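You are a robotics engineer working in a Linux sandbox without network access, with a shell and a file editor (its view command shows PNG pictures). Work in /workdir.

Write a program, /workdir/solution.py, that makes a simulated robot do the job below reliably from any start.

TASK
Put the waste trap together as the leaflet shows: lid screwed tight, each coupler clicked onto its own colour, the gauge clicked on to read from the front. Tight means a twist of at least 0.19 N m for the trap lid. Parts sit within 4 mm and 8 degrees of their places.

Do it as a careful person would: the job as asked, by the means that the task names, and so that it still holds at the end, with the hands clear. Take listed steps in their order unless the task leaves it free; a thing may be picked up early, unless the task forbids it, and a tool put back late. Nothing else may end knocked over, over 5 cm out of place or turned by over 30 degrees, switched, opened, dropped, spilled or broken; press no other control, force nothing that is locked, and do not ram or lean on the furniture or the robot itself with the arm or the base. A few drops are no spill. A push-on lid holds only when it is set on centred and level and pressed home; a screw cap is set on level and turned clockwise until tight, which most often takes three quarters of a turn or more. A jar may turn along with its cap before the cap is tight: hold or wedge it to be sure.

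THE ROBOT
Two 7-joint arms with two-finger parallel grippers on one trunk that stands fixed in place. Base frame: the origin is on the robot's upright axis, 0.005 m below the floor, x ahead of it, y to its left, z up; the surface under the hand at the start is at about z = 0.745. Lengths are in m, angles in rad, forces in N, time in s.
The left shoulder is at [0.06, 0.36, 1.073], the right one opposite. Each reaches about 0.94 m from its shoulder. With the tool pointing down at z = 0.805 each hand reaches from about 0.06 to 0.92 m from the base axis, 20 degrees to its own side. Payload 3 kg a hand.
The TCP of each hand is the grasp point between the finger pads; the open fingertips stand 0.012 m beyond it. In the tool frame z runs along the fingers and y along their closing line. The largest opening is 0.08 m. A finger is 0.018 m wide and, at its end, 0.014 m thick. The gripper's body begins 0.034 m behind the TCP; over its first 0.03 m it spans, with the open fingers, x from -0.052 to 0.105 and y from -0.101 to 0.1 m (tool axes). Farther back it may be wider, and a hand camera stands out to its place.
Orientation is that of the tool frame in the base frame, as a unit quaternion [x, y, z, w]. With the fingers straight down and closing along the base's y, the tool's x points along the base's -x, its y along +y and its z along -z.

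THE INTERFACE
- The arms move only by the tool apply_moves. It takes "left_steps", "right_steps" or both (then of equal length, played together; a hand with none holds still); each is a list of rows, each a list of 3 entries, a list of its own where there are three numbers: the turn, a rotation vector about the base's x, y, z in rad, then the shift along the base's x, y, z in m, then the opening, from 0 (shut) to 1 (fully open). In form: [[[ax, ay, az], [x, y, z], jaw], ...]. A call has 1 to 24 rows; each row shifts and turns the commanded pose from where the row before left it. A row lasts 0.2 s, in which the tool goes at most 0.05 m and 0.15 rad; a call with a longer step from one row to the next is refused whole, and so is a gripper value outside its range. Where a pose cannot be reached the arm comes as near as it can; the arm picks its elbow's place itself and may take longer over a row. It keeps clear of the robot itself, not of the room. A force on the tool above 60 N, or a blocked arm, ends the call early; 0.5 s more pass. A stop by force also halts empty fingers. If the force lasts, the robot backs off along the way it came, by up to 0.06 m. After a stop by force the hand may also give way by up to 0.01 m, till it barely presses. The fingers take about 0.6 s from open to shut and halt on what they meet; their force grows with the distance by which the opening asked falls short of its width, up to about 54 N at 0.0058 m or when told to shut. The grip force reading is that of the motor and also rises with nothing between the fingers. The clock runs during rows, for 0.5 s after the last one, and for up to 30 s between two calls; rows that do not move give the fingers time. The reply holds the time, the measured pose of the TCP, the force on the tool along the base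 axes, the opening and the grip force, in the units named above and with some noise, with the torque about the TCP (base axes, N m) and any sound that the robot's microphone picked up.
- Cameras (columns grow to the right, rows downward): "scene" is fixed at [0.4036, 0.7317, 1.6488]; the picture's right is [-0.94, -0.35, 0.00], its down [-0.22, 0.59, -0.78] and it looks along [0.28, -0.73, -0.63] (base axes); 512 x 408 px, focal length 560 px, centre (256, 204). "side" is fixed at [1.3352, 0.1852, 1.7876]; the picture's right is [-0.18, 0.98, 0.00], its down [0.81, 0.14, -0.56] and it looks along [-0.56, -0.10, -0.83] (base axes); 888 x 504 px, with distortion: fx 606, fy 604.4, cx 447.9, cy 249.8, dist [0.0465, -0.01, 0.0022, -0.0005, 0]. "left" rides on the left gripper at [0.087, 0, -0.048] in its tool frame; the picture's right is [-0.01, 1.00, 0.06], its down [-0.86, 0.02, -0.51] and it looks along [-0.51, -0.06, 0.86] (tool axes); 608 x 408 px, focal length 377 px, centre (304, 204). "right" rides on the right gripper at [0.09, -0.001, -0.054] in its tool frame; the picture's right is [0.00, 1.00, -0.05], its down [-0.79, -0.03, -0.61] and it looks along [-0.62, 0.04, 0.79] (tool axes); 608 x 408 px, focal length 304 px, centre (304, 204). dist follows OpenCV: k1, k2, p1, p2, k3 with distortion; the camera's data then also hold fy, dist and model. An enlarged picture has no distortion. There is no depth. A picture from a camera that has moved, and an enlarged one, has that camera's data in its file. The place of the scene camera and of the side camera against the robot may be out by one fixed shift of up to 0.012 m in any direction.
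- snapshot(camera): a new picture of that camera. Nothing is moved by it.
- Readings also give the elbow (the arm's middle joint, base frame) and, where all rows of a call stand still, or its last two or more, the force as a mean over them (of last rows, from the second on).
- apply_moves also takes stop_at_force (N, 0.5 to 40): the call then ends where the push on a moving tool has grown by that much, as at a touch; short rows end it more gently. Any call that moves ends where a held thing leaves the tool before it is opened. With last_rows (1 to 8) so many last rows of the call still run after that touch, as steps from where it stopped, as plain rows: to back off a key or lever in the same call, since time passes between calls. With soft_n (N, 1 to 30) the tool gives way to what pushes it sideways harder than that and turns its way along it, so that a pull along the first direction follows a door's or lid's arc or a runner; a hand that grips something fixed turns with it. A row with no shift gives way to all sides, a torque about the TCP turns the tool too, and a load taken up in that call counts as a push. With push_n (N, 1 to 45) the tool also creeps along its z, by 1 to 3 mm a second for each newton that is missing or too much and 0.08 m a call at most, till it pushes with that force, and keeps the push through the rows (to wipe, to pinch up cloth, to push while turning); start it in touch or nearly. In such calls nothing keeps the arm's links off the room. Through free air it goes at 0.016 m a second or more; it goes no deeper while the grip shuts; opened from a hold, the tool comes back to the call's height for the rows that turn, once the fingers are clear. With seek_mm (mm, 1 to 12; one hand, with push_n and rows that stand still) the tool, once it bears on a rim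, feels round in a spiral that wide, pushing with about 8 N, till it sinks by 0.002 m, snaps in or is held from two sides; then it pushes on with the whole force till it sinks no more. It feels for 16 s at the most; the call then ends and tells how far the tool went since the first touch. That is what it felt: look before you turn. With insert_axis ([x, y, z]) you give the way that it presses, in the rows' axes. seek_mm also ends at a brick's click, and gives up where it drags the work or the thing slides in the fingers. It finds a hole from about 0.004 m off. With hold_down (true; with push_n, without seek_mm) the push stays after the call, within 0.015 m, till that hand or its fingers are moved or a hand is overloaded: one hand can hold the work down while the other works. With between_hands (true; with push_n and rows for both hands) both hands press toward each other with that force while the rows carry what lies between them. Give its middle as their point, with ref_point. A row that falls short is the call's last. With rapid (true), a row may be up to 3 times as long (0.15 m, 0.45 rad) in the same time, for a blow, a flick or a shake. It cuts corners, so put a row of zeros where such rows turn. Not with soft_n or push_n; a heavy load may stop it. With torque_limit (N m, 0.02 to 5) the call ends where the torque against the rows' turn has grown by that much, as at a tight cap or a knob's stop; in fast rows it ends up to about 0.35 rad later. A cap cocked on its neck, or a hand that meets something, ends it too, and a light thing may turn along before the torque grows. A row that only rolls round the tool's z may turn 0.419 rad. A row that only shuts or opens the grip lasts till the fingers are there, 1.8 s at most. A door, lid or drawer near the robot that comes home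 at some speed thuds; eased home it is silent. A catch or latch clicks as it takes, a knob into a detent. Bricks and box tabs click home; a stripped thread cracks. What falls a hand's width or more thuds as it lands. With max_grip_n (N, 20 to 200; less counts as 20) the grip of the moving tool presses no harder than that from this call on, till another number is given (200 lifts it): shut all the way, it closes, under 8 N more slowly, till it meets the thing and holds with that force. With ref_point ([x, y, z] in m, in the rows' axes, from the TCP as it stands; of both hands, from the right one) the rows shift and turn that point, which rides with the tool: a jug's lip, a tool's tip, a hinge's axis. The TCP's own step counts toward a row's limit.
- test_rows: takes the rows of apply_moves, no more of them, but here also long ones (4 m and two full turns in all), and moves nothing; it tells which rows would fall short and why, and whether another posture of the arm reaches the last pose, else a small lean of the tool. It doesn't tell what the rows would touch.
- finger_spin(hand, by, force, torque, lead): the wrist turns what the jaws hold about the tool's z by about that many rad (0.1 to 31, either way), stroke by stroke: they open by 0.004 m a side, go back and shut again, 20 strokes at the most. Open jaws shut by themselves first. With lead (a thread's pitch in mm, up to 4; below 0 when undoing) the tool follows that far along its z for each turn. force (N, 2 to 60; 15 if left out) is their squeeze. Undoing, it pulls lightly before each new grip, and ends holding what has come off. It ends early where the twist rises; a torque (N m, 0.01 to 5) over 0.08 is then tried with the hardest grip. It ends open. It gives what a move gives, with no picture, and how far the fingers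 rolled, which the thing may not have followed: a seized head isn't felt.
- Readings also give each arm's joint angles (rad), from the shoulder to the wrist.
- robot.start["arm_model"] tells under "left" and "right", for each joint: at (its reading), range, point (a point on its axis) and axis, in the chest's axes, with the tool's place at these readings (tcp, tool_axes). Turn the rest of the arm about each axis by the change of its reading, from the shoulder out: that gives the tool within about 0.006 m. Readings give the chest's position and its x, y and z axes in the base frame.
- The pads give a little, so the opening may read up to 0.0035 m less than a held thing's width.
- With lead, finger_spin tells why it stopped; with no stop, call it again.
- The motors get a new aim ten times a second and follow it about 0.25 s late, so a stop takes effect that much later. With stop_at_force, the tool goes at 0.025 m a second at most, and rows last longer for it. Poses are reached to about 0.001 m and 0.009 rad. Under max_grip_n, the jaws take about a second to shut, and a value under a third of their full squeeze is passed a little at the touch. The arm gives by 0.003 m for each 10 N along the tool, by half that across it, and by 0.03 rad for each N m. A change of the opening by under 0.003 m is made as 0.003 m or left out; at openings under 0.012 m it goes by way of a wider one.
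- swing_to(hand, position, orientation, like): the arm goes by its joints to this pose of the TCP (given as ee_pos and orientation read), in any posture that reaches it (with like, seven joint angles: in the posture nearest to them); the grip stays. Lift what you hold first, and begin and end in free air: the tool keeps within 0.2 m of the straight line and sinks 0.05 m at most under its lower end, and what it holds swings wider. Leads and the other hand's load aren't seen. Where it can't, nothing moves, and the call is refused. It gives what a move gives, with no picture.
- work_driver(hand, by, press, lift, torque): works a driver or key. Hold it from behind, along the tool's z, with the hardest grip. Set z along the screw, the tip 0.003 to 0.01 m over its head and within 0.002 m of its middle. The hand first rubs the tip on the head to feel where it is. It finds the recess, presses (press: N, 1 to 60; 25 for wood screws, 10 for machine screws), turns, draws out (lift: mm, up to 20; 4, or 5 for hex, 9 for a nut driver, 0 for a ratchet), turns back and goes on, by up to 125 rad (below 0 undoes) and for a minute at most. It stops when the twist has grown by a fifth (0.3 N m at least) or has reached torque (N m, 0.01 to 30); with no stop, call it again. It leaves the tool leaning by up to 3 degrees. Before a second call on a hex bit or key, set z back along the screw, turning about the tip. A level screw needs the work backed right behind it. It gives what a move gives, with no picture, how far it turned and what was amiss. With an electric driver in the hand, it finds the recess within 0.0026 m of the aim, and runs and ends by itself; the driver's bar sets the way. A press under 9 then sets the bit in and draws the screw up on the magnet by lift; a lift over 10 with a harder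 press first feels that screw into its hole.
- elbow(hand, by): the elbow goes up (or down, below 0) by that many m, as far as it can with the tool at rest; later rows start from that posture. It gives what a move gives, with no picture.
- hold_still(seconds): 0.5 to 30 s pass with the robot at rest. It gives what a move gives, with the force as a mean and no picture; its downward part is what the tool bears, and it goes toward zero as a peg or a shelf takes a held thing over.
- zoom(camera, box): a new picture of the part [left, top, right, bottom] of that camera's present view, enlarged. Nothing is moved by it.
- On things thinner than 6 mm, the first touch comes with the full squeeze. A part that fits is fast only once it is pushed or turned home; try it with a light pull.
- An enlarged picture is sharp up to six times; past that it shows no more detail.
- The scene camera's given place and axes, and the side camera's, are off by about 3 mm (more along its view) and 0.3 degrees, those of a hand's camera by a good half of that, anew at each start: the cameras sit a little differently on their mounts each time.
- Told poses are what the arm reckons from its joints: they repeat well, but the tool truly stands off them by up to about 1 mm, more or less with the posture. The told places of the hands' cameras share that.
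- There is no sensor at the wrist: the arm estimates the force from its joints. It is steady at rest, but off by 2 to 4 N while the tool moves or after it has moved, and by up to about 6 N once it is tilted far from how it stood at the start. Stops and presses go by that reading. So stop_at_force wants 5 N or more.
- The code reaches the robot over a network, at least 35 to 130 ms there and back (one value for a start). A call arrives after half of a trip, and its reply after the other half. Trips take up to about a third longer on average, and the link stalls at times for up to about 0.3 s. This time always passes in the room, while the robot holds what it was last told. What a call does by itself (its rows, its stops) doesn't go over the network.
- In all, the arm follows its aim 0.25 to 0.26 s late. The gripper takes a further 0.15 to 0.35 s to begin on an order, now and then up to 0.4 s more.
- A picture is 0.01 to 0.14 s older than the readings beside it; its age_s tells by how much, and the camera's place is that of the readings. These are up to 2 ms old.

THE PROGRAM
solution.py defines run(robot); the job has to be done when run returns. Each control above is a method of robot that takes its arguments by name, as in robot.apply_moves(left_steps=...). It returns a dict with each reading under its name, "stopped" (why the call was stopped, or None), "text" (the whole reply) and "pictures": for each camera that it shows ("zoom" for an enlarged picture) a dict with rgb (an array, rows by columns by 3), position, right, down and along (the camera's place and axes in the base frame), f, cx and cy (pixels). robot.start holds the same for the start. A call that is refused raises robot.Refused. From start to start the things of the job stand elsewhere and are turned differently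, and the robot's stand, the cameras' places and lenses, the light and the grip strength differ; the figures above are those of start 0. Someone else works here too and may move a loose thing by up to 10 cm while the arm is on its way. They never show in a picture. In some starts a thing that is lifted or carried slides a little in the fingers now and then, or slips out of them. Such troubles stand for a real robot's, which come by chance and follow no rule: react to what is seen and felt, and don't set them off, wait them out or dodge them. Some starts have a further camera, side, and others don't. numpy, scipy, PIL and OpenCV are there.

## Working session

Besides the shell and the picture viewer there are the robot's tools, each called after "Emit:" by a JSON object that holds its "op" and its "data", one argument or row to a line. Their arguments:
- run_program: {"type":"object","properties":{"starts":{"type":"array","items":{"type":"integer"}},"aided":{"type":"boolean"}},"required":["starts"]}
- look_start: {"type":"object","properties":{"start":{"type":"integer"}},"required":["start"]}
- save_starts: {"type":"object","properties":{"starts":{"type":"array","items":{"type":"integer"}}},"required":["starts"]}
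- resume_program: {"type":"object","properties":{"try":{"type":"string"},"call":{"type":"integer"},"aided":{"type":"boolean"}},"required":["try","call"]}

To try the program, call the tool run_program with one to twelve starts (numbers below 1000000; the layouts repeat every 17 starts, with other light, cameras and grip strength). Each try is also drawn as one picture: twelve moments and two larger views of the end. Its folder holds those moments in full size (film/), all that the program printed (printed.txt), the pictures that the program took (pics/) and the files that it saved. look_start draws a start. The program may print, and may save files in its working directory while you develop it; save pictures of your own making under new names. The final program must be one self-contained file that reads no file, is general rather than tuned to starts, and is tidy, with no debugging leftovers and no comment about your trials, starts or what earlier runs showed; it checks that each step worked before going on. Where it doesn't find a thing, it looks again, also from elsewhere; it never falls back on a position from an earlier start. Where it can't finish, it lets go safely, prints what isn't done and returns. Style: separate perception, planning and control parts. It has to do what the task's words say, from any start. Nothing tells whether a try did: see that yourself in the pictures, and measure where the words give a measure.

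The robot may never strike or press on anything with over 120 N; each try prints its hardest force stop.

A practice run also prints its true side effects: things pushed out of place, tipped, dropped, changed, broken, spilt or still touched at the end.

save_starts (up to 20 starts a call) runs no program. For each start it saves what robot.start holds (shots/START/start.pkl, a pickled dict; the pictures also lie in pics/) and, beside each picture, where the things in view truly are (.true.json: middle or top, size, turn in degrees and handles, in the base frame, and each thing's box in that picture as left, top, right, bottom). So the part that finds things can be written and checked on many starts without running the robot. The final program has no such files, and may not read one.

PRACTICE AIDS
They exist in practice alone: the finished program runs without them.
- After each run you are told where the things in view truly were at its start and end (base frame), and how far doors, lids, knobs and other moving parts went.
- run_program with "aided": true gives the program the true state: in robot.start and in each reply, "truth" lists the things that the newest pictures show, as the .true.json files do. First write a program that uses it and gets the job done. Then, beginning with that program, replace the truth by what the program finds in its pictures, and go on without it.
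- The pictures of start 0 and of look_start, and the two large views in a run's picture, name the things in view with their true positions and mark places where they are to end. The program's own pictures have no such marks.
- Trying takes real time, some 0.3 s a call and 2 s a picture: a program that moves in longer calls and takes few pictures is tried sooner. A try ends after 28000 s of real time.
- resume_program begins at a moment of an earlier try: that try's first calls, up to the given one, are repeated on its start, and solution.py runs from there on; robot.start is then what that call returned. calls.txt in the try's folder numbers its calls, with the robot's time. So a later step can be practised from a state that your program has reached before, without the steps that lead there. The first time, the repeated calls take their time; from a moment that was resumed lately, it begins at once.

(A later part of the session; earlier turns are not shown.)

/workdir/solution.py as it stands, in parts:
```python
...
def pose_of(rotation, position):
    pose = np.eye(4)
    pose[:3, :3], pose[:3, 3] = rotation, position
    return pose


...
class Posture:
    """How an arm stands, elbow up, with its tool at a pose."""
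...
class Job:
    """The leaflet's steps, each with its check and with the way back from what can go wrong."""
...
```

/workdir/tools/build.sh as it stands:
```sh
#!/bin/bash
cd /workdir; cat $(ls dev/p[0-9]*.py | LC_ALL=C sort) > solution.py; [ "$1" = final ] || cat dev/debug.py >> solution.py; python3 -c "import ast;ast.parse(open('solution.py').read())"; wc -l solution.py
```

```bash
cd /workdir && cat dev/p3_perception.py dev/p4_survey.py
```

```text
def finger_blocks(width):
    """The two fingers in the tool frame, at this opening."""
    half = width / MM / 2
    return [block for side in (-1, 1) for block in (
        Block(9.5, 7.5, -10.0, 11.0, y=side * (half + 7.5)),
        Block(11.0, 10.0, -36.0, -10.0, y=side * (half + 17.0)))]


@dataclass
class Body:
    """A shape at a pose, with the kit's scale."""
    shape: Shape
    pose: np.ndarray
    scale: float = 1.0

    def world(self, points):
        return apply(self.pose, np.asarray(points) * self.scale)

    def local(self, points):
        return apply(inverse(self.pose), points) / self.scale

    def at(self, pose):
        return Body(self.shape, pose, self.scale)

    def resting(self, spot, lean, yaw):
        """The body with its middle over the spot and its lowest point level with it."""
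        body = self.at(pose_of(turn(UP * yaw) @ turn([0, lean, 0]), np.zeros(3)))
        return body.at(shifted(body.pose, spot - [*body.middle[:2], min(0.0, body.cloud[:, 2].min())]))

    def hides(self, points, eye):
        return self.shape.hides(self.local(points), self.local(eye))

    def covers(self, points):
        """Which points lie in or under the body."""
        return self.shape.hides(self.local(points), self.local(points + UP), glass=True)

    @property
    def middle(self):
        return self.world(self.shape.middle)

    @property
    def cloud(self):
        return self.world(self.shape.cloud)


# ======================================================================================
# Perception: part models are fitted to the edges and colours in hand camera pictures
# ======================================================================================


@dataclass
class Mount:
    """How a hand camera truly sits against its told pose."""
    error: np.ndarray = field(default_factory=lambda: np.eye(4))
    calibrated: bool = False


class View:
    """A picture with its camera, and the edge and colour maps that fits are scored on."""
    BINS = 12

    def __init__(self, picture, mount, blockers=()):
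        self.rgb = np.ascontiguousarray(picture["rgb"], np.uint8)
        axes = np.column_stack([picture[key] for key in ("right", "down", "along")])
        self.told = pose_of(Rotation.from_matrix(axes).as_matrix(), picture["position"])
        self.focal, self.centre = picture["f"], np.array([picture["cx"], picture["cy"]]) - 0.5
        self.size = np.array(self.rgb.shape[1::-1])
        self.mount, self.blockers = mount, list(blockers)

    @property
    def pose(self):
        return self.told @ self.mount.error

    @property
    def eye(self):
        return self.pose[:3, 3]

    def project(self, points):
        seen = apply(inverse(self.pose), points)
        return self.centre + self.focal * seen[..., :2] / np.maximum(seen[..., 2:], 1e-3)

    def contains(self, pixels, border=3):
        return ((pixels > border) & (pixels < self.size - 1 - border)).all(-1)

    def shows(self, points):
        shown = self.contains(self.project(points))
        for blocker in self.blockers:
            shown &= ~blocker.hides(points, self.eye)
        return shown

    def pixel_size(self, point):
        return max(apply(inverse(self.pose), point)[2], 1e-3) / self.focal

    def sample(self, maps, layers, pixels):
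        column = np.clip(pixels[..., 0] + 0.5, 0, self.size[0] - 1).astype(np.intp)
        row = np.clip(pixels[..., 1] + 0.5, 0, self.size[1] - 1).astype(np.intp)
        return maps[layers, row, column]

    @cached_property
    def edges(self):
        """Edge pixels (column, row) and the direction across each."""
        smooth = cv2.GaussianBlur(np.sqrt(self.rgb.astype(np.float32) + 12) * 24, (0, 0), 1.1)
        slopes = [cv2.Sobel(smooth, cv2.CV_32F, *order) for order in ((1, 0), (0, 1))]
        strongest = np.hypot(*slopes).argmax(2)[..., None]
        dx, dy = (np.take_along_axis(slope, strongest, 2)[..., 0] for slope in slopes)
        steep = np.hypot(dx, dy)
        low = max(13.0, 2.6 * np.percentile(steep, 35))
        found = cv2.Canny((8 * dx).astype(np.int16), (8 * dy).astype(np.int16),
                          8 * low, 13 * low, L2gradient=True) > 0
        no_halo = steep > 0.27 * cv2.dilate(steep, cv2.getStructuringElement(cv2.MORPH_ELLIPSE, (11, 11)))
        no_shadow = np.hypot(*(d - cv2.GaussianBlur(d, (0, 0), 4) for d in (dx, dy))) > 0.33 * steep
        rows, columns = np.nonzero(found & no_halo & no_shadow)
        return np.column_stack([columns, rows]), np.arctan2(dy[rows, columns], dx[rows, columns])

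    @cached_property
    def edge_distances(self):
        """For each direction, how far every pixel is from an edge that runs that way."""
        pixels, across = self.edges
        maps = []
        for index in range(self.BINS):
            alike = np.abs(wrap(2 * (across - index * np.pi / self.BINS))) < 0.62
            blank = np.ones(self.rgb.shape[:2], np.uint8)
            blank[pixels[alike, 1], pixels[alike, 0]] = 0
            maps.append(np.minimum(cv2.distanceTransform(blank, cv2.DIST_L2, 3), 999))
        return np.array(maps, np.float16)

    @staticmethod
    def edge_keys(pixels, across):
        return np.column_stack([pixels, 5 * np.cos(2 * across), 5 * np.sin(2 * across)])

    @cached_property
    def edge_tree(self):
        return cKDTree(np.vstack([self.edge_keys(*self.edges), np.full(4, -999)]))

    @cached_property
    def colours(self):
        smooth = cv2.GaussianBlur(self.rgb, (0, 0), 0.8)
        hsv = cv2.cvtColor(smooth, cv2.COLOR_RGB2HSV)
        hue, rich, value = 2.0 * hsv[..., 0], hsv[..., 1] / 255, hsv[..., 2]
        light, warmth = np.percentile(value, 70), (smooth[..., 0] + 1.0) / (smooth[..., 1] + 1.0)
        masks = {
            "teal": (hue > 150) & (hue < 212) & (rich > 0.32) & (value > 12),
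            "red": ((hue > 330) | (hue < 9)) & (rich > 0.36) & (value > 25),
            "orange": ((hue > 352) | (hue < 32)) & (rich > 0.4) & (value > 35),
            "warm": warmth > np.median(warmth) + 0.05,
            "yellow": (hue > 27) & (hue < 75) & (rich > 0.22) & (value > 0.4 * light),
            "dark": value < 0.45 * light,
            "pale": (rich < 0.3) & (value > 0.45 * light),
        }
        return np.array([masks[name] for name in COLOURS])


class Sighting:
    """What one view should show of a body: edge points and coloured points, in the base frame."""

    def __init__(self, body, view, choose=None):
        self.view, shape, eye = view, body.shape, body.local(view.eye)
        choose = choose or view.shows
        points, tangents = shape.outline(eye)
        shown = choose(body.world(points))
        self.share = shown.sum() / max(1, len(shown))
        self.points, self.tangents = body.world(points[shown]), tangents[shown]
        along = view.project(body.world(points[shown] + tangents[shown] * 1e-4))
        along = unit(along - view.project(self.points))
        self.normals = np.column_stack([-along[:, 1], along[:, 0]])
        self.across = heading(self.normals.T)
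        self.bins = np.round(self.across * View.BINS / np.pi).astype(int) % View.BINS
        patches, colours = shape.patches
        shown = ~shape.hides(patches, eye, glass=True) & choose(body.world(patches))
        self.patches, self.colours = body.world(patches[shown]), colours[shown]
        self.pixel = view.pixel_size(body.middle)

    def edge_agreement(self, points, tolerance):
        gaps = self.view.sample(self.view.edge_distances, self.bins, self.view.project(points))
        return np.maximum(0, 1 - gaps.astype(np.float32) / max(2.2, tolerance / self.pixel))

    def colour_agreement(self, patches):
        return self.view.sample(self.view.colours, self.colours, self.view.project(patches))

    def nearest_edges(self):
        """The picture's edge pixel for each edge point, and how far off it is."""
        tree = self.view.edge_tree
        gaps, index = tree.query(View.edge_keys(self.view.project(self.points), self.across))
        return tree.data[index, :2], gaps


def sightings_of(body, views):
    near = [view for view in views if view.contains(view.project(body.middle), border=-250)]
    return [seen for seen in (Sighting(body, view) for view in near) if seen.share > 0.2]


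@dataclass
class Freedom:
    """How far a fit may move a body: shifts and turns in the given frame, then its scale."""
    spread: np.ndarray
    frame: np.ndarray

    @classmethod
    def resting(cls, body, shift, rise, yaw=0.0, lean=0.0, scale=0.0):
        spread = np.array([shift, shift, rise, lean, lean, yaw, scale])
        return cls(spread, standing(body.middle))

    def motions(self, steps):
        """Rotation, growth and shift for each step, given in units of the spread."""
        steps, axes = np.atleast_2d(steps) * self.spread, self.frame[:3, :3]
        return turn(steps[:, 3:6] @ axes.T), 1 + steps[:, 6], steps[:, :3] @ axes.T

    def carry(self, points, motions):
        rotation, growth, shift = motions
        pivot = self.frame[:3, 3]
        linear = (rotation * growth[:, None, None]).transpose(0, 2, 1)
        return (points - pivot) @ linear + (pivot + shift)[:, None]

    def move(self, body, step):
        motions = self.motions(step)
        origin = self.carry(body.pose[None, :3, 3], motions)[0, 0]
        pose = pose_of(motions[0][0] @ body.pose[:3, :3], origin)
        return Body(body.shape, pose, body.scale * motions[1][0])


@dataclass
class Fit:
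    body: Body
    edges: float = 0.0
    colour: float = 0.0

    @property
    def quality(self):
        return self.edges * (0.3 + 0.7 * min(1.0, self.colour / 0.6))

    @property
    def presence(self):
        """The quality of a close look, where many edges make up for a colour cast."""
        return max(self.quality, self.edges - 0.22)


def score_steps(sightings, freedom, steps, tolerance):
    motions = freedom.motions(steps)
    edges = np.hstack([seen.edge_agreement(freedom.carry(seen.points, motions), tolerance)
                       for seen in sightings])
    colours = np.hstack([seen.colour_agreement(freedom.carry(seen.patches, motions))
                         for seen in sightings])
    return (edges.mean(1) + 0.1) * (0.4 + 0.6 * colours.sum(1) / max(1, colours.shape[1]))


def judge(body, views):
    """The shares of a body's edges and colours that the views bear out."""
    sightings = sightings_of(body, views)
    if not sightings:
        return Fit(body)
    edges = np.hstack([seen.edge_agreement(seen.points, 0.7 * MM) > 0.25 for seen in sightings])
    colours = np.hstack([seen.colour_agreement(seen.patches) for seen in sightings])
    return Fit(body, edges.mean(), colours.mean() if len(colours) else 1.0)


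def search(body, views, freedom, count):
    """The best step of a random search that narrows down round by round."""
    sightings, random = sightings_of(body, views), np.random.default_rng(0)
    if not sightings:
        return np.zeros(7)
    free = freedom.spread > 0
    steps = np.vstack([np.zeros(7), random.normal(size=(3 * count, 7)) * free])
    tolerance, jitter = 0.8 * freedom.spread[:3].max(), 0.35
    for _ in range(9):
        scores = score_steps(sightings, freedom, steps, max(tolerance, 0.6 * MM))
        best = steps[np.argsort(0.002 * (steps ** 2).sum(1) - scores)[:count // 16]]
        base, first, second = best[random.integers(len(best), size=(3, count))]
        noise = jitter * random.normal(size=(count, 7)) * free
        steps = np.vstack([best, base + 0.5 * (first - second) + noise])
        tolerance, jitter = 0.7 * tolerance, 0.68 * jitter
    return best[0]


def align(state, sight, project):
    """Gauss-Newton on the gaps between model edges and picture edges, with a unit prior.

    sight(state) gives the sightings; project(sightings, state, other) gives the pixels of
    their edge points at another state.
    """
    for width in (0.7, 0.5, 0.4, 0.3, 0.3, 0.25):
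        sightings = sight(state)
        if not sightings:
            break
        targets, weights = [], []
        for seen in sightings:
            pixels, gaps = seen.nearest_edges()
            trust = 1 / (1 + (gaps / max(2.0, width * MM / seen.pixel)) ** 4)
            targets.append(pixels)
            weights.append(trust * seen.pixel / max(0.7 * MM, 2 * seen.pixel))
        normals = np.vstack([seen.normals for seen in sightings]) * np.hstack(weights)[:, None]
        here = project(sightings, state, state)
        slopes = np.column_stack([
            ((project(sightings, state, state + 0.01 * axis) - here) * normals).sum(1) / 0.01
            for axis in np.eye(len(state))])
        gaps = ((np.vstack(targets) - here) * normals).sum(1)
        state = state + np.linalg.solve(slopes.T @ slopes + np.eye(len(state)),
                                        slopes.T @ gaps - state)
    return state


def moved_points(seen, old, new):
    return new.world(old.local(seen.points))


def fit(body, views, freedom, count=400):
    """The pose near the body's that the views bear out best."""
    def sight(step):
        return sightings_of(freedom.move(body, step), views)

    def project(sightings, step, other):
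        old, new = freedom.move(body, step), freedom.move(body, other)
        return np.vstack([seen.view.project(moved_points(seen, old, new)) for seen in sightings])

    step = align(search(body, views, freedom, count), sight, project)
    return judge(freedom.move(body, step), views)


def calibrate(body, views, mount):
    """Finds the mount's error from views of one standing body from many sides."""
    freedom = Freedom.resting(body, 8 * MM, 8 * MM, yaw=0.2 * (body.shape.headings > 1), scale=0.05)

    def adopt(state):
        mount.error = pose_of(turn(0.003 * state[10:]), 2 * MM * state[7:10])
        return freedom.move(body, state[:7])

    def sight(state):
        return sightings_of(adopt(state), views)

    def project(sightings, state, other):
        old, new = adopt(state), adopt(other)
        return np.vstack([seen.view.project(moved_points(seen, old, new)) for seen in sightings])

    def middles(state):
        middle = adopt(state).middle
        return np.hstack([view.project(middle) * size for view, size in zip(views, sizes)])

    state = np.zeros(13)
    adopt(state)
    singles = [(view, fit(body, [view], freedom)) for view in views]
    singles = [(view, single.body) for view, single in singles if single.quality > 0.4]
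    if len(singles) < 4:
        return Fit(body)
    views = [view for view, _ in singles]
    sizes = [view.pixel_size(body.middle) / (0.25 * MM) for view in views]
    targets = np.hstack([view.project(single.middle) * size
                         for (view, single), size in zip(singles, sizes)])
    for _ in range(3):
        here = middles(state)
        slopes = np.column_stack([(middles(state + 0.01 * axis) - here) / 0.01 for axis in np.eye(13)])
        state += np.linalg.solve(slopes.T @ slopes + np.eye(13), slopes.T @ (targets - here) - state)
    adopt(state)
    state[:7] = search(body, views, freedom, 400)
    return judge(adopt(align(state, sight, project)), views)



WORK_AREA = ((0.45, 1.0), (-0.75, 0.8))
TILE = 0.1


def thinned(points):
    return np.arange(len(points)) % max(1, len(points) // 40) == 0


def scan(attitudes, view, taken, keep=4):
    """The places where a view looks most like a body that rests in one of the given attitudes."""
    pitch = np.clip(0.12 * attitudes[0].shape.radius, 2 * MM, 6 * MM)
    steps = np.arange(-TILE / 2, TILE / 2, pitch)
    grid = np.array([(x, y, 0) for x in steps for y in steps])
    found, ankle = [], attitudes[0].cloud[:, 2].min() + 8 * MM
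    for x, y in itertools.product(*(np.arange(low, high, TILE) for low, high in WORK_AREA)):
        centre, free = np.array([x, y, attitudes[0].middle[2]]), grid
        if not view.contains(view.project(centre), border=-40):
            continue
        for other in taken:
            free = free[~other.covers([x, y, ankle] + free)]
        for attitude in attitudes:
            body = attitude.at(shifted(attitude.pose, centre - attitude.middle))
            seen = Sighting(body, view, thinned)
            colour = seen.colour_agreement(seen.patches + free[:, None]).sum(1)
            colour = (colour + 1) / (len(seen.patches) + 1)
            if colour.max(initial=0) < 0.2 and lean_of(body.pose) < 0.1:
                break
            shifts, colour = free[colour > 0.35], colour[colour > 0.35]
            edges = seen.edge_agreement(seen.points + shifts[:, None], 1.5 * pitch).mean(1)
            scores = edges * (0.3 + 0.7 * colour)
            found += [(scores[i], body, shifts[i]) for i in np.argsort(-scores)[:12]]
    best = []
    for _, body, shift in sorted(found, key=lambda entry: -entry[0]):
        body = body.at(shifted(body.pose, shift))
        if all(np.abs(body.cloud - other.cloud).max() > 4 * pitch for other in best):
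            best.append(body)
        if len(best) == keep:
            break
    return best


def find(attitudes, views, taken=(), slack=4 * MM, growth=0.0):
    """Looks for a body all over the views, and weighs each likely place in every view."""
    def freedom(body, shift):
        return Freedom.resting(body, shift, 0.0, yaw=0.12 * (len(attitudes) > 1), scale=growth)

    singles = [fit(body, [view], freedom(body, 4 * MM), 160)
               for view in views for body in scan(attitudes, view, taken)]
    best = Fit(attitudes[0])
    for single in sorted(singles, key=lambda each: -each.quality)[:6]:
        showing = [seen.view for seen in sightings_of(single.body, views) if seen.share > 0.6]
        fits = [fit(single.body, [view], freedom(single.body, slack), 160) for view in showing]
        if fits:
            edges = sum(each.edges for each in fits) / (len(fits) + 0.1)
            agreed = Fit(single.body, edges, np.mean([each.colour for each in fits]))
            best = max(best, agreed, key=lambda each: each.quality)
    return best


DIAL_TOP, DIAL_PIXELS = 31.0, 2.5
DIAL_STROKES = [(210, 0.0)] + [(210 - 24 * i, 15.5 if i % 2 else 13.7) for i in range(11)]


def dial_pattern(angle):
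    """The needle and the ticks of a dial that is turned by this angle."""
    pattern = np.zeros((93, 93), np.uint8)
    for degrees, inner in DIAL_STROKES:
        way = turn(UP * (angle + np.radians(degrees)))[:2, 0] * DIAL_PIXELS
        ends = [np.round(16 * (46 + radius * way)).astype(int).tolist() for radius in (inner, 17.5)]
        cv2.line(pattern, *ends, 255, 2, cv2.LINE_AA, 4)
    return cv2.GaussianBlur(pattern, (0, 0), 0.7)


def read_dial(gauge, views):
    """The gauge turned about its axis so that its dial lies as the views show it, or None."""
    x, y = np.meshgrid(*[np.arange(-51, 52) / DIAL_PIXELS] * 2)
    points = gauge.world(np.stack([x, y, np.full(x.shape, DIAL_TOP)], -1) * MM)
    on_dial, inks = np.hypot(x, y) < 17, []
    for view in views:
        grey = cv2.cvtColor(view.rgb, cv2.COLOR_RGB2GRAY)
        face = cv2.remap(grey, view.project(points).astype(np.float32), None, cv2.INTER_LINEAR)
        shown = on_dial & view.shows(points.reshape(-1, 3)).reshape(x.shape)
        inks.append(cv2.morphologyEx(face, cv2.MORPH_BLACKHAT, np.ones((9, 9))) * shown)

    def likeness(angle):
        pattern = dial_pattern(angle)
        return max(cv2.matchTemplate(ink, pattern, cv2.TM_CCOEFF_NORMED).max() for ink in inks)

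    angle = max(np.radians(np.arange(0, 360, 0.5)), key=likeness)
    return gauge.at(gauge.pose @ standing(np.zeros(3), angle)) if likeness(angle) > 0.25 else None


def read_ports(lid, views):
    """The lid, turned half round if its red port is not the redder of the two."""
    rings = [lid.world(Drum(8.0, 0, 0, x=x).rim(LID_TOP, 1.0)[:, :3] * MM) for x in (-PORT_X, PORT_X)]
    lead = 0.0
    for view in views:
        shown = view.shows(rings[0]) & view.shows(rings[1])
        red, white = (view.sample(view.rgb[None], 0, view.project(ring[shown])) + 10.0 for ring in rings)
        lead += (red[:, 0] / red[:, 1] - white[:, 0] / white[:, 1]).sum()
    return lid if lead >= 0 else lid.at(lid.pose @ standing(np.zeros(3), np.pi))


def refined(body, views, shift=3 * MM, rise=1.5 * MM, lean=0.0):
    """The exact pose of a body that is roughly known."""
    has_heading = body.shape.headings > 1 or lean_of(body.pose) > 0.1
    found = fit(body, views, Freedom.resting(body, shift, rise, 0.05 * has_heading, lean,
                                             scale=0.005 * (len(views) > 1)), 800 if lean else 400)
    if lean_of(body.pose) > 0.5:
        return found
    if body.shape is SHAPES["gauge"]:
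        found.body = read_dial(found.body, views) or found.body
    if body.shape is SHAPES["lid"]:
        found = judge(read_ports(found.body, views), views)
    return found


def flipped(body):
    """The body turned over about the middle of its widest stretch."""
    cloud = body.shape.cloud
    waist = cloud[np.linalg.norm(cloud[:, :2], axis=1) > 0.98 * body.shape.radius, 2].mean()
    return body.at(turned_about(body.pose, np.pi * body.pose[:3, 1], body.world(UP * waist)))


def settled(guess, views):
    """The exact pose of a body that may lean, or be the other way up than guessed."""
    def better(body, margin):
        other = refined(body, views, rise=3 * MM, lean=0.15)
        return other if other.quality > found.quality + margin else found

    found = refined(guess, views, shift=5 * MM, rise=4 * MM)
    if guess.shape is not SHAPES["holder"] and not isinstance(guess.shape, Sphere):
        found = better(found.body, 0.08)
        if 0.5 * SURE < found.presence and found.quality < 1.5 * SURE:
            found = better(found.body, 0.04)
            found = better(flipped(found.body), 0.15)
    return found


def pinched(tool, shift, rise, pivot):
    """The freedom of a body between the fingers of a tool at this pose."""
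    axes = np.column_stack([np.cross(tool[:3, 1], UP), tool[:3, 1], UP])
    return Freedom(np.array([shift, 0.3 * MM, rise, 0.003, pivot, 0, 0]), pose_of(axes, tool[:3, 3]))


def imprint_of(body, view):
    seen = Sighting(body, view)
    pixels, gaps = seen.nearest_edges()
    across = ((pixels - view.project(seen.points)) * seen.normals).sum(1)
    sizes = np.array([view.pixel_size(point) for point in seen.points])
    points = seen.points + (across * sizes)[:, None] * seen.normals @ view.pose[:3, :2].T
    clear = gaps * seen.pixel < 1.5 * MM
    return Imprint(body.shape, body.local(points[clear]), seen.tangents[clear])


def is_bare(spot, radius, views):
    """Whether a view shows nothing but an even surface around this spot."""
    ring = spot + radius * turn(np.linspace(0, 2 * np.pi, 24)[:, None] * UP)[:, 0]
    for view in views:
        if view.shows(ring).all():
            patch = np.zeros(view.rgb.shape[:2], np.uint8)
            cv2.fillConvexPoly(patch, view.project(ring).astype(np.int32), 1)
            columns, rows = view.edges[0].T
            if patch[rows, columns].sum() < 0.003 * patch.sum():
                return True
    return False
```

```bash
cd /workdir && cat dev/p1_geometry.py dev/p2_models.py dev/p2b_dims.py; cat dev/debug.py
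```

```text
"""Puts the waste trap together as its leaflet shows.

The parts of this file: geometry, part models, perception, planning, control and the job.
"""
import itertools
from collections import Counter
from contextlib import suppress
from dataclasses import dataclass, field, replace
from functools import cached_property

import cv2
import numpy as np
from scipy.spatial import cKDTree
from scipy.spatial.transform import Rotation

# ======================================================================================
# Geometry: poses are 4 x 4 matrices, lengths are in m
# ======================================================================================

MM = 1e-3
UP = np.array([0.0, 0.0, 1.0])
TOOL_DOWN = np.diag([-1.0, 1.0, -1.0])


class Trouble(Exception):
    """A step did not work."""


class Hopeless(Trouble):
    """A step did not work, and trying again will not help."""


def turn(rotvec):
    return Rotation.from_rotvec(rotvec).as_matrix()


def rotvec_of(matrix):
    return Rotation.from_matrix(matrix).as_rotvec()


def pose_of(rotation, position):
    pose = np.eye(4)
    pose[:3, :3], pose[:3, 3] = rotation, position
    return pose


def standing(position, yaw=0.0):
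    return pose_of(turn(UP * yaw), position)


def shifted(pose, by):
    return pose_of(pose[:3, :3], pose[:3, 3] + by)


def turned_about(pose, rotvec, pivot):
    rotation = turn(rotvec)
    return pose_of(rotation @ pose[:3, :3], pivot + rotation @ (pose[:3, 3] - pivot))


def inverse(pose):
    return pose_of(pose[:3, :3].T, -pose[:3, :3].T @ pose[:3, 3])


def apply(pose, points):
    return np.asarray(points) @ pose[:3, :3].T + pose[:3, 3]


def unit(vectors):
    return vectors / np.maximum(np.linalg.norm(vectors, axis=-1, keepdims=True), 1e-12)


def wrap(angle):
    return (angle + np.pi) % (2 * np.pi) - np.pi


def heading(vector):
    return np.arctan2(vector[1], vector[0])


def yaw_of(pose):
    return heading(pose[:3, 0])


def lean_of(pose):
    return np.arccos(np.clip(pose[2, 2], -1, 1))


def tool_rotation(yaw, tilt=0.0):
    """Fingers down, turned by yaw; a positive tilt swings the fingertips away from the camera."""
    return turn(UP * yaw) @ turn([0, -tilt, 0]) @ TOOL_DOWN


# ======================================================================================
# Part models: nominal sizes in mm, z up from the foot; the kit's scale is measured
# ======================================================================================


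def segment(start, end, spacing):
    """Points along a line, with their tangents, as rows of six numbers."""
    start, end = np.array(start, float), np.array(end, float)
    count = max(2, int(np.linalg.norm(end - start) / spacing))
    share = (np.arange(count)[:, None] + 0.5) / count
    return np.hstack([start + share * (end - start), np.tile(unit(end - start), (count, 1))])


def slab(origin, ray, low, high):
    """The stretch of each ray that lies between two planes."""
    ray = np.where(np.abs(ray) < 1e-9, 1e-9, ray)
    first, second = (low - origin) / ray, (high - origin) / ray
    return np.minimum(first, second), np.maximum(first, second)


@dataclass
class Drum:
    """An upright cylinder. Its edges that show: b bottom rim, t top rim, s sides."""
    radius: float
    bottom: float
    top: float
    edges: str = "bts"
    x: float = 0.0
    top_colour: str = ""
    side_colour: str = ""
    opaque: bool = True

    def rim(self, z, spacing, share=1.0):
        angle = np.linspace(0, 2 * np.pi, max(10, int(6.3 * self.radius * share / spacing)), False)
        cos, sin, zero = np.cos(angle), np.sin(angle), np.zeros_like(angle)
        radius = self.radius * share
        return np.stack([self.x + radius * cos, radius * sin, zero + z, -sin, cos, zero], 1)

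    def sides(self, eye, spacing):
        toward = eye[:2] - [self.x, 0]
        half = np.arccos(min(1.0, self.radius / max(np.linalg.norm(toward), 1e-6)))
        feet = [(self.x + self.radius * np.cos(angle), self.radius * np.sin(angle))
                for angle in heading(toward) + np.array([-half, half])]
        spacing = spacing / max(0.2, np.linalg.norm(toward) / np.linalg.norm(eye))
        return [segment((*foot, self.bottom), (*foot, self.top), spacing) for foot in feet]

    def crossing(self, points, rays, skin):
        flat, along = points[:, :2] - [self.x, 0], rays[:, :2]
        a = np.maximum((along ** 2).sum(1), 1e-9)
        b = (flat * along).sum(1)
        square = b * b - a * ((flat ** 2).sum(1) - (self.radius - skin) ** 2)
        root = np.sqrt(np.maximum(square, 0))
        return (-b - root) / a, (-b + root) / a


@dataclass
class Block:
    """An upright box, with the same marks as a drum."""
    half_x: float
    half_y: float
    bottom: float
    top: float
    edges: str = "bt"
    x: float = 0.0
    y: float = 0.0
    top_colour: str = ""
    side_colour: str = ""
    opaque: bool = True

    def rim(self, z, spacing, share=1.0):
        corners = [(self.x + i * share * self.half_x, self.y + j * share * self.half_y, z)
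                   for i, j in ((1, 1), (-1, 1), (-1, -1), (1, -1))]
        return np.vstack([segment(corners[i - 1], corners[i], spacing) for i in range(4)])

    def crossing(self, points, rays, skin):
        half_x, half_y = self.half_x - skin, self.half_y - skin
        in_x = slab(points[:, 0] - self.x, rays[:, 0], -half_x, half_x)
        in_y = slab(points[:, 1] - self.y, rays[:, 1], -half_y, half_y)
        return np.maximum(in_x[0], in_y[0]), np.minimum(in_x[1], in_y[1])

    @property
    def bounds(self):
        return np.array([[self.x - self.half_x, self.y - self.half_y, self.bottom],
                         [self.x + self.half_x, self.y + self.half_y, self.top]]) * MM


class Shape:
    """A rigid thing made of drums and blocks. Its methods take and give metres."""
    SKIN = 0.12

    def __init__(self, solids, spacing=3.0, headings=1):
        self.solids, self.spacing, self.headings = solids, spacing, headings
        self.height = max(solid.top for solid in solids) * MM
        self.middle = np.array([solids[0].x * MM, 0, (solids[0].bottom * MM + self.height) / 2])

    @cached_property
    def rims(self):
        return np.vstack([
            solid.rim(z, self.spacing) for solid in self.solids
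            for key, z in (("b", solid.bottom), ("t", solid.top)) if key in solid.edges])

    @cached_property
    def patches(self):
        """Points on the coloured faces, and the index of each one's colour."""
        found = [(np.empty((0, 6)), COLOURS[0])]
        for solid in self.solids:
            if solid.top_colour:
                found += [(solid.rim(solid.top, 2 * self.spacing, share), solid.top_colour)
                          for share in (0.5, 0.8)]
            if solid.side_colour:
                found += [(solid.rim(z, 2 * self.spacing), solid.side_colour)
                          for z in np.linspace(solid.bottom, solid.top, 4)[1:3]]
        points = np.vstack([rim[:, :3] for rim, _ in found]) * MM
        return points, np.hstack([np.full(len(rim), COLOURS.index(name)) for rim, name in found])

    @cached_property
    def cloud(self):
        """Points all over the surface, for clearances."""
        rims = []
        for solid in self.solids:
            levels = np.linspace(solid.bottom, solid.top, 2 + int((solid.top - solid.bottom) / 12))
            rims += [solid.rim(z, 6.0) for z in levels]
            rims += [solid.rim(solid.top, 9.0, share) for share in (0.3, 0.65)]
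        points = np.vstack(rims)[:, :3]
        return points[np.unique(np.round(points / 3.5), axis=0, return_index=True)[1]] * MM

    @cached_property
    def radius(self):
        return np.linalg.norm((self.cloud - self.middle)[:, :2], axis=1).max()

    def outline(self, eye):
        """The edge points that an eye at this place sees, and their tangents."""
        sides = [line for solid in self.solids if "s" in solid.edges
                 for line in solid.sides(eye / MM, self.spacing)]
        edges = np.vstack([self.rims] + sides)
        edges = edges[~self.hides(edges[:, :3] * MM, eye)]
        return edges[:, :3] * MM, edges[:, 3:]

    def hides(self, points, eye, glass=False):
        rays, points = (eye - points) / MM, points / MM
        hidden = np.zeros(len(points), bool)
        for solid in self.solids:
            if solid.opaque or glass:
                enter, leave = solid.crossing(points, rays, self.SKIN)
                low, high = slab(points[:, 2], rays[:, 2], solid.bottom + self.SKIN,
                                 solid.top - self.SKIN)
                hidden |= np.maximum(np.maximum(enter, low), 0) < np.minimum(np.minimum(leave, high), 1)
        return hidden


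class Sphere(Shape):
    def __init__(self, radius, colour):
        rise = radius * np.array([0.3, 0.6, 0.85, 0.98])
        super().__init__([Drum(np.sqrt(radius ** 2 - z ** 2), radius - z, radius + z,
                               side_colour=colour) for z in rise], spacing=4.0)
        self.radius, self.height, self.middle = radius * MM, 2 * radius * MM, UP * radius * MM

    def outline(self, eye):
        toward = eye - self.middle
        sine, axis = self.radius / np.linalg.norm(toward), unit(toward)
        angles = np.linspace(0, 2 * np.pi, 60, False)
        outward = turn(angles[:, None] * axis) @ unit(np.cross(axis, [1.0, 0.3, 0.0]))
        points = self.middle + self.radius * (sine * axis + np.sqrt(1 - sine ** 2) * outward)
        return points, np.cross(axis, outward)


class Imprint(Shape):
    """A shape whose edges are those that one picture showed of it."""

    def __init__(self, shape, points, tangents):
        super().__init__(shape.solids, shape.spacing)
        self.points, self.tangents = points, tangents

    def outline(self, eye):
        return self.points, self.tangents


COLOURS = ("teal", "red", "orange", "warm", "yellow", "dark", "pale")
POCKET_X, POCKET_FLOOR, HOLDER_TOP = -29.9, 11.8, 26.0
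POST_X, POST_TOP = 52.0, 60.0
LID_TOP, PORT_X = 27.0, 16.0


def stem(x, z):
    return [Drum(3.9, z - 1, z + 6.5, "s", x=x), Drum(2.8, z, z + 9.0, "t", x=x)]


def post(x):
    return [Drum(11.8, HOLDER_TOP, POST_TOP - 0.7, x=x),
            Drum(11.2, HOLDER_TOP, POST_TOP, "t", x=x, top_colour="pale"), *stem(x, POST_TOP)]


GLASS = [Drum(27.6, 14.0, 80.0, "s", opaque=False), Drum(25.2, 80.0, 100.0, "t", opaque=False),
         Drum(23.1, 80.0, 100.0, "t", opaque=False)]
SHAPES = {
    "holder": Shape([
        Block(84.4, 54.4, 1.0, HOLDER_TOP - 1.5, top_colour="pale"),
        Block(28.85, 28.85, 20.0, HOLDER_TOP, "t", x=POCKET_X, opaque=False),
        *post(POST_X)], spacing=4.0, headings=24),
    "jar": Shape([Block(27.5, 27.5, 0.5, 13.7, top_colour="teal", side_colour="teal"), *GLASS],
                 spacing=4.0, headings=7),
    "jar in pocket": Shape([Block(27.5, 27.5, 0.5, 13.7, "t"), *GLASS], spacing=4.0, headings=7),
    "ball": Sphere(15.8, "orange"),
    "ball behind glass": Sphere(15.8, "warm"),
    "basket": Shape([
        Drum(21.4, 0.7, 40.0, "bs"),
        Drum(24.95, 40.0, 50.0),
        Drum(18.85, 45.0, 50.0, "t", top_colour="dark")]),
    "filter": Shape([
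        Drum(16.6, 0.7, 3.0, "b"),
        Drum(16.5, 3.0, 42.0, "s"),
        Drum(16.7, 42.0, 43.7, "bt"),
        Drum(15.6, 43.0, 45.0, "t", top_colour="yellow")], spacing=2.5),
    "filter top": Shape([Drum(15.6, 43.0, 45.0, "t", top_colour="yellow")], spacing=1.5),
    "lid": Shape([
        Drum(29.4, 0.0, LID_TOP - 1.1, side_colour="teal"),
        Drum(26.8, 0.0, 20.0, "b"),
        Drum(28.4, 20.0, LID_TOP, "t", top_colour="teal"),
        Drum(10.5, 20.0, LID_TOP + 0.15, "t", x=-PORT_X, top_colour="red"),
        Drum(10.5, 20.0, LID_TOP + 0.15, "t", x=PORT_X, top_colour="pale"),
        *stem(-PORT_X, LID_TOP), *stem(PORT_X, LID_TOP)], headings=12),
    **{f"{name} coupler": Shape([
        Drum(7.95, 0.4, 17.6, side_colour=colour),
        Drum(7.2, 17.0, 18.7, "t", top_colour=colour),
        Drum(3.5, 18.7, 28.0, ""),
        Drum(2.8, 28.0, 31.0, "t", top_colour=colour)], spacing=1.5)
       for name, colour in (("red", "red"), ("white", "pale"))},
    "gauge": Shape([
        Drum(10.7, 0.5, 14.0, "bs"),
        Drum(21.45, 15.2, 29.2, side_colour="dark"),
        Drum(19.15, 28.0, 31.0, "t", top_colour="pale")], spacing=2.5),
}


@dataclass
class Part:
    """One step of the leaflet. Lengths are nominal, in mm."""
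    name: str
    base: str               # what it goes onto
    seat: tuple             # x and z of its foot there
    entry: float            # how far it slides in or on
    girth: float            # its width where it is gripped
    tips: float             # how far above its foot the fingertips end
    squeeze: float = 200.0  # the grip's limit, in N
    short: float = 0.0      # the last stretch to its seat, over which it falls, is screwed or clicks
    play: float = 5.5       # how far beside its seat it may seem to stand
    keyed: bool = False     # whether it has to face as its base does
    fastening: str = ""     # "screw" or "click"
    catches: float = 0.3    # how readily pads that stand square to its wall catch on it
    looks: str = ""         # the shape that it shows when in place, if not its own


LEAFLET = [
    Part("jar", "holder", (POCKET_X, POCKET_FLOOR), entry=14.2, girth=55, tips=70, keyed=True,
         looks="jar in pocket"),
    Part("ball", "jar", (0, 14.0), entry=86, girth=31.6, tips=6.5, squeeze=25, short=84, play=13,
         catches=0, looks="ball behind glass"),
    Part("basket", "jar", (0, 60.0), entry=40, girth=50, tips=37.5, squeeze=35, short=8),
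    Part("filter", "basket", (0, 4.0), entry=46, girth=33.3, tips=32, squeeze=25, short=18.5,
         looks="filter top"),
    Part("lid", "jar", (0, 88.2), entry=21.8, girth=58.8, tips=6, short=5.4, catches=3,
         fastening="screw"),
    Part("red coupler", "lid", (-PORT_X, LID_TOP), entry=9, girth=16, tips=4.5, short=1,
         fastening="click"),
    Part("white coupler", "lid", (PORT_X, LID_TOP), entry=9, girth=16, tips=4.5, short=1,
         fastening="click"),
    Part("gauge", "holder", (POST_X, POST_TOP), entry=9, girth=43, tips=15, short=1, keyed=True,
         fastening="click"),
]
TOPPLED_LEANS = np.radians([20, 54, 72, 88, 106, 163, 180])



# ---------------- debug wrapper ----------------
import pickle, time, traceback, functools
np.set_printoptions(precision=1, suppress=True, linewidth=200)
_N={'holder':'waste trap holder','jar':'waste jar','ball':'float ball','basket':'strainer basket','filter':'pleated filter','lid':'trap lid','red coupler':'hose coupler','white coupler':'hose coupler','gauge':'vacuum gauge'}
class _D: calls=0; truth=[]; f=None; t=0; views=[]; pics=0; fits=[]; t0=0
def _log(*a):
    if _D.f is None: _D.f=open('log.txt','w')
    print('%d %.0fs'%(_D.calls,_D.t),*a,file=_D.f,flush=True)
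def _nm(b): return next((n for n,s in SHAPES.items() if s is b.shape),'?')
def _err(b):
    n=_nm(b); n={'jar in pocket':'jar','ball behind glass':'ball','filter top':'filter'}.get(n,n)
    c=b.world(UP*SHAPES[n].height/2); ts=[t for t in _D.truth if t['name']==_N[n]]
    if not ts: return 'at %s y%.0f'%(c*1000,np.degrees(yaw_of(b.pose)))
    t=min(ts,key=lambda t:np.linalg.norm(c-t['centre']))
    return 'err %s'%((c-t['centre'])*1000)+(' dy%.1f'%np.degrees(wrap(yaw_of(b.pose)-np.radians(t['yaw']))) if n in('holder','jar','lid','gauge') else '')+(' lean %.1f/%s'%(np.degrees(lean_of(b.pose)),t['tilt']) if t['tilt'] or lean_of(b.pose)>0.01 else '')
def _draw(view,b,tag):
    g=view.rgb.copy(); s=Sighting(b,view)
    if len(s.points):
        for u,o in zip(view.project(s.points),s.edge_agreement(s.points,0.7*MM)>0.25): cv2.circle(g,tuple(np.round(u*16).astype(int).tolist()),22,(0,255,0) if o else (255,0,255),-1,cv2.LINE_AA,4)
    cv2.imwrite('v%04d_%s.jpg'%(_D.calls,tag.replace(' ','')),g[...,::-1])
def _hook(owner,name):
    def deco(g):
        old=owner[name] if isinstance(owner,dict) else getattr(owner,name)
        def new(*a,**k): return g(old,*a,**k)
        owner.__setitem__(name,new) if isinstance(owner,dict) else setattr(owner,name,new)
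    return deco
@_hook(Link,'call')
def _(old,s,c,**k):
    r=old(s,c,**k); _D.calls+=1; _D.t=r.get('time_s',_D.t)
    if r.get('pictures'): _D.truth=r.get('truth') or []; _D.pics+=1
    x=[l[:150] for l in r['text'].split('\n') if not l.startswith(('left_','right_','chest','time_s','left joints','right joints','stops so','taken')) and 'as much as was asked' not in l]
    if x and c in('apply_moves','swing_to'): _log('   !',x)
    return r
@_hook(globals(),'fit')
def _(old,b,v,*a,**k):
    f=old(b,v,*a,**k); _D.fits.append((f,v,b)); _D.fits=_D.fits[-4:]; return f
def _dump(tag):
    f,v,b=_D.fits[-1]
    pickle.dump(dict(body=(_nm(b),b.pose,b.scale),truth=_D.truth,views=[(w.rgb,w.pose,w.focal,w.centre,[(_nm(o),o.pose,o.scale,o.shape.solids[0].y if _nm(o)=='?' else 0) for o in w.blockers]) for w in v]),open('d%04d_%s.pkl'%(_D.calls,tag.replace(' ','')),'wb'))
@_hook(globals(),'find')
def _(old,a,v,*r,**k):
    f=old(a,v,*r,**k); _log('  find',_nm(f.body),'q%.2f'%f.quality,f.body.middle*1000,'lean %.0f'%np.degrees(lean_of(f.body.pose))); return f
@_hook(Scene,'search')
def _(old,s,name,v):
    if name in s.bodies:
        _D.fits.append((None,v,s.bodies[name])); _dump('search%d'%len(v)); pickle.dump(({n:(b.pose,b.scale) for n,b in s.bodies.items()},s.table),open('s%04d.pkl'%_D.calls,'wb'))
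    return old(s,name,v)
@_hook(globals(),'calibrate')
def _(old,b,v,m):
    f=old(b,v,m); _log('  calib',_nm(b),len(v),'q%.2f s%.3f'%(f.quality,f.body.scale),m.error[:3,3]*1000,rotvec_of(m.error[:3,:3])*1000,_err(f.body)); return f
@_hook(Scene,'look')
def _(old,s,arm,name,views,*a,**k):
    n=len(views)
    try: return old(s,arm,name,views,*a,**k)
    finally:
        if len(views)>n:
            f=_D.fits[-1][0]; j=judge(f.body,views[-1:]); _draw(views[-1],f.body,name)
            if min(f.quality,j.quality)<0.55: _dump(name)
            _log('  look',name,len(views),'e%.2f c%.2f last%.2f sh%.2f'%(f.edges,f.colour,j.quality,Sighting(f.body,views[-1]).share),_err(f.body))
        else: _log('  look',name,'hidden')
@_hook(globals(),'settled')
def _(old,g,v):
    f=old(g,v); _D.fits.append((f,v,g))
    for i,w in enumerate(v): _draw(w,f.body,'insp%d'%i)
    _dump('insp'); _log('  INSPECT',_nm(g),f.presence>SURE,'%.2f'%f.quality,_err(f.body)); return f
@_hook(Job,'peel_off_lid')
def _(old,s,arm):
    old(s,arm); f=_D.fits[-1][0]; _log('  peel q%.2f gap %.1f'%(f.presence,1000*(arm.width/2-abs(apply(inverse(arm.pose),f.body.middle)[1])-f.body.shape.radius*f.body.scale)),'lean %.2f'%np.arccos(-arm.pose[2,2]))
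@_hook(Scene,'look_at_load')
def _(old,s,arm,*a,**k):
    b=arm.held
    try: return old(s,arm,*a,**k)
    finally:
        f,v,b0=_D.fits[-1]; _draw(v[0],replace(arm.held,shape=s.imprint),'load'); _D.fits.append((f,v,b)); q=(judge(b0,v).edges,f.edges)
        if min(q)<0.6: _dump('load')
        _log('  load q%.2f/%.2f'%q,_nm(b),len(s.imprint.points),'moved',(arm.held.middle-b.middle)*1000,_err(arm.held))
def _state(a): return 'F%s tw%.2f w%.1f z%.1f strain%s q1 %.1f'%(np.array(a.reading('contact_force')),a.twist,a.width*1000,a.pose[2,3]*1000,(a.pose[:3,3]-a.aim)*1000,a.reading('joint angles')[0]-Posture(a.side,a.pose).joints[0])
for _n in ('lower','press','seek','close','rock'):
    @_hook(Arm,_n)
    def _(old,s,*a,_n=_n,**k):
        r=old(s,*a,**k); _log('  ',_n,(s.pose[:3,3]-a[0][:3,3])*1000 if _n=='lower' else '',_state(s)); return r
@_hook(Job,'twist_lid')
def _(old,s,arm,ang,**k):
    y=wound_yaw(arm.side,arm.pose); r=old(s,arm,ang,**k); _log('   twist %.2f'%(y-wound_yaw(arm.side,arm.pose)),_state(arm)); return r
@_hook(Job,'plan')
def _(old,s,p):
    t=old(s,p); _log('PLAN',p.name,t.side,'tilt %.1f cost %.1f'%(TILTS[t.grip[0]],t.cost),'' if t.stopover is None else 'via %s lean %.0f'%(t.stopover[:2,3]*1000,np.degrees(lean_of(t.stopover)))); return t
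@_hook(Job,'check')
def _(old,s,p,*a,**k):
    try: return old(s,p,*a,**k)
    finally:
        o=inverse(s.scene.seat(p))@s.scene.bodies[p.name].pose; _log('CHECK',p.name,o[:3,3]*1000,'yaw %.1f'%np.degrees(yaw_of(o)))
@_hook(Trouble,'__init__')
def _(old,s,*a): old(s,*a); _log('TROUBLE',*a)
@_hook(globals(),'run')
def _(old,robot):
    t=time.time(); c=time.process_time()
    try: old(robot)
    except Exception: _log(traceback.format_exc()); print('CRASH',traceback.format_exc()[-400:])
    _log('END pics',_D.pics,'real %.0f cpu %.0f'%(time.time()-t,time.process_time()-c))
```

```bash
cd /workdir && ls runs | tail -15; d=$(ls -d runs/038*127*); echo $d; ls $d | head; sed -n 420,432p $d/calls.txt | cut -c1-260; grep -n -E "^(4[0-3][0-9]) " $d/log.txt | cut -c1-260 | head -40
```

```text
037_start243
037_start244
038_start104
038_start112
038_start117
038_start118
038_start119
038_start120
038_start121
038_start122
038_start123
038_start124
038_start125
038_start127
039_start127
runs/038_start127
calls.txt
d0315_insp.pkl
d0320_gauge.pkl
d0332_insp.pkl
d0336_search2.pkl
d0345_insp.pkl
d0353_insp.pkl
d0361_insp.pkl
d0369_insp.pkl
d0377_insp.pkl
420 799.1 s swing_to
421 800.9 s apply_moves
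422 801.0 s zoom
423 802.8 s apply_moves
424 802.9 s zoom
425 806.8 s apply_moves
426 806.9 s zoom
427 809.1 s apply_moves
428 809.2 s zoom
429 815.0 s apply_moves
430 820.2 s apply_moves
431 820.3 s zoom
432 821.5 s apply_moves
204:402 750s   find gauge q0.41 [644.1  78.8 763.4] lean 0
205:410 766s   INSPECT gauge True 0.90 err [ 0.7 -0.5  0.1] dy0.2 lean 50.6/51
206:418 784s PLAN gauge left tilt 0.4 cost 0.5 via [733.5 -44.1] lean 7
207:422 801s   look gauge 1 e0.99 c0.89 last0.99 sh1.00 err [ 0.8 -0.7  0.3] dy0.3 lean 50.6/51
208:424 803s   look gauge 2 e0.93 c0.91 last0.87 sh1.00 err [ 0.7 -0.8 -0.2] dy0.2 lean 50.6/51
209:425 807s    lower [ 0.  -0.2 -0.9] F[ 1.1 -1.9  0.9] tw0.05 w61.0 z768.2 strain[ 0.  -0.2 -0.9] q1 0.1
210:426 807s   look gauge 3 e0.92 c0.94 last0.89 sh1.00 err [ 0.7 -0.8 -0.3] dy0.3 lean 50.6/51
211:427 809s    close  F[ 1.1 -1.9  1.1] tw0.04 w39.4 z768.4 strain[ 0.  -0.2 -0.7] q1 0.1
212:429 815s    ! ['left hand out of reach, approached as far as the arm can: row 22 (row 22: the arm is stretched; short by 0.03 m and 0.105 rad)']
213:429 815s TROUBLE the arm fell short
214:431 820s   load q0.95/0.94 gauge 122 moved [0. 0. 0.] err [-0.2 -0.9  0.2] dy-0.3 lean 50.6/51
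215:433 825s    lower [ 0.1 -0.5 10.4] F[ 0.7 -2.4  2.6] tw0.03 w39.4 z768.6 strain[0. 0. 0.] q1 0.1
```

```bash
cd /workdir && tools/build.sh final && cat >> solution.py <<'EOF'

def run(robot):
    np.set_printoptions(precision=2, suppress=True)
    job=Job(robot) if 'pictures' in robot.start and 'left' in robot.start['pictures'] else None
    r=robot.start
    P=pose_of(Rotation.from_quat(r['left_orientation']).as_matrix(), r['left_ee_pos'])
    print(np.array(r['left_joint angles']), Posture('left',P).joints, P[:3,3], P[:3,2], P[:3,0])
    m=robot.start.get('arm_model')
    if m: print([j['range'] for j in m['left']['joints']] if 'joints' in m['left'] else m['left'].keys())
EOF
grep -n "PLAN\|out of reach" runs/038_start127/log.txt | tail -22 | cut -c1-200
```

```text
1932 solution.py
166:286 487s PLAN gauge right tilt -0.2 cost 0.4 via [660.  15.] lean 0
175:315 540s PLAN gauge left tilt 0.2 cost 0.3 
206:418 784s PLAN gauge left tilt 0.4 cost 0.5 via [733.5 -44.1] lean 7
212:429 815s    ! ['left hand out of reach, approached as far as the arm can: row 22 (row 22: the arm is stretched; short by 0.03 m and 0.105 rad)']
218:468 878s PLAN gauge left tilt 0.4 cost 0.5 via [733.5 -44.1] lean 7
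224:479 909s    ! ['left hand out of reach, approached as far as the arm can: row 22 (row 22: the arm is stretched; short by 0.03 m and 0.105 rad)']
230:518 972s PLAN gauge left tilt 0.4 cost 0.5 via [733.5 -44.1] lean 7
236:529 1004s    ! ['left hand out of reach, approached as far as the arm can: row 22 (row 22: the arm is stretched; short by 0.031 m and 0.105 rad)']
242:568 1065s PLAN gauge left tilt 0.4 cost 0.5 via [733.5 -44.1] lean 7
248:579 1096s    ! ['left hand out of reach, approached as far as the arm can: row 22 (row 22: the arm is stretched; short by 0.032 m and 0.105 rad)']
254:618 1158s PLAN gauge left tilt 0.4 cost 0.5 via [733.5 -44.1] lean 7
260:629 1188s    ! ['left hand out of reach, approached as far as the arm can: row 22 (row 22: the arm is stretched; short by 0.032 m and 0.105 rad)']
266:668 1248s PLAN gauge left tilt 0.4 cost 0.5 via [733.5 -44.1] lean 7
272:679 1278s    ! ['left hand out of reach, approached as far as the arm can: row 22 (row 22: the arm is stretched; short by 0.029 m and 0.105 rad)']
278:718 1339s PLAN gauge left tilt 0.4 cost 0.5 via [733.5 -44.1] lean 7
284:729 1370s    ! ['left hand out of reach, approached as far as the arm can: row 22 (row 22: the arm is stretched; short by 0.03 m and 0.105 rad)']
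290:768 1430s PLAN gauge left tilt 0.4 cost 0.5 via [733.5 -44.1] lean 7
296:779 1460s    ! ['left hand out of reach, approached as far as the arm can: row 22 (row 22: the arm is stretched; short by 0.031 m and 0.105 rad)']
302:818 1522s PLAN gauge left tilt 0.4 cost 0.5 via [733.5 -44.1] lean 7
308:829 1552s    ! ['left hand out of reach, approached as far as the arm can: row 22 (row 22: the arm is stretched; short by 0.031 m and 0.105 rad)']
314:868 1613s PLAN gauge left tilt 0.4 cost 0.5 via [733.5 -44.1] lean 7
320:879 1643s    ! ['left hand out of reach, approached as far as the arm can: row 22 (row 22: the arm is stretched; short by 0.032 m and 0.105 rad)']
```

Emit:
{"op": "resume_program", "data": {
  "try": "038_start127",
  "call": 427
}}

```text
start 127: the program ran to its end; ended at 809 s after 0 calls; force stops 0; side effects: trap gauge is still touched; picture: runs/040_start127/film.png
truly, at the start (base frame, m): waste trap holder middle [0.8, 0.153, 0.777], turned -82.0 degrees; waste jar middle [0.743, 0.48, 0.796], turned -77.0 degrees; float ball middle [0.637, 0.358, 0.768], turned -80.0 degrees; strainer basket middle [0.761, 0.38, 0.772], turned -80.0 degrees; pleated filter middle [0.62, 0.459, 0.77], turned -80.0 degrees; trap lid middle [0.823, -0.059, 0.766], turned -79.0 degrees; hose coupler middle [0.703, -0.074, 0.763], turned -79.0 degrees; hose coupler middle [0.713, -0.128, 0.763], turned -79.0 degrees; vacuum gauge middle [0.827, -0.158, 0.763], turned -79.0 degrees; fittings tray middle [0.775, -0.116, 0.75], turned -79.0 degrees; jar tray middle [0.69, 0.419, 0.75], turned -80.0 degrees; blue plug middle [0.902, -0.315, 0.751], turned 93.0 degrees; yellow plug middle [0.924, -0.295, 0.751], turned 95.0 degrees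; red plug middle [0.946, -0.275, 0.751], turned -67.0 degrees
truly, at the end (base frame, m): waste trap holder middle [0.798, 0.153, 0.777], turned -86.0 degrees; waste jar middle [0.796, 0.181, 0.803], turned -87.0 degrees; float ball middle [0.791, 0.186, 0.783], turned -91.0 degrees; strainer basket middle [0.796, 0.181, 0.836], turned -47.0 degrees; pleated filter middle [0.796, 0.182, 0.838], turned -156.0 degrees; trap lid middle [0.796, 0.181, 0.856], turned 148.0 degrees; hose coupler middle [0.809, 0.173, 0.879], turned 129.0 degrees; hose coupler middle [0.783, 0.189, 0.879], turned 120.0 degrees; vacuum gauge middle [0.643, 0.085, 0.761], turned -165.0 degrees; fittings tray middle [0.775, -0.116, 0.75], turned -79.0 degrees; jar tray middle [0.69, 0.419, 0.75], turned -80.0 degrees
[ 0.58  1.01 -0.1   1.26 -0.14  1.31 -0.5 ] [ 0.53  1.01  0.    1.26  0.    1.3  -0.58] [0.65 0.08 0.77] [-0.25  0.39 -0.88] [-0.41  0.79  0.47]
dict_keys(['at', 'range', 'point', 'axis', 'slides', 'tcp', 'tool_axes'])
```

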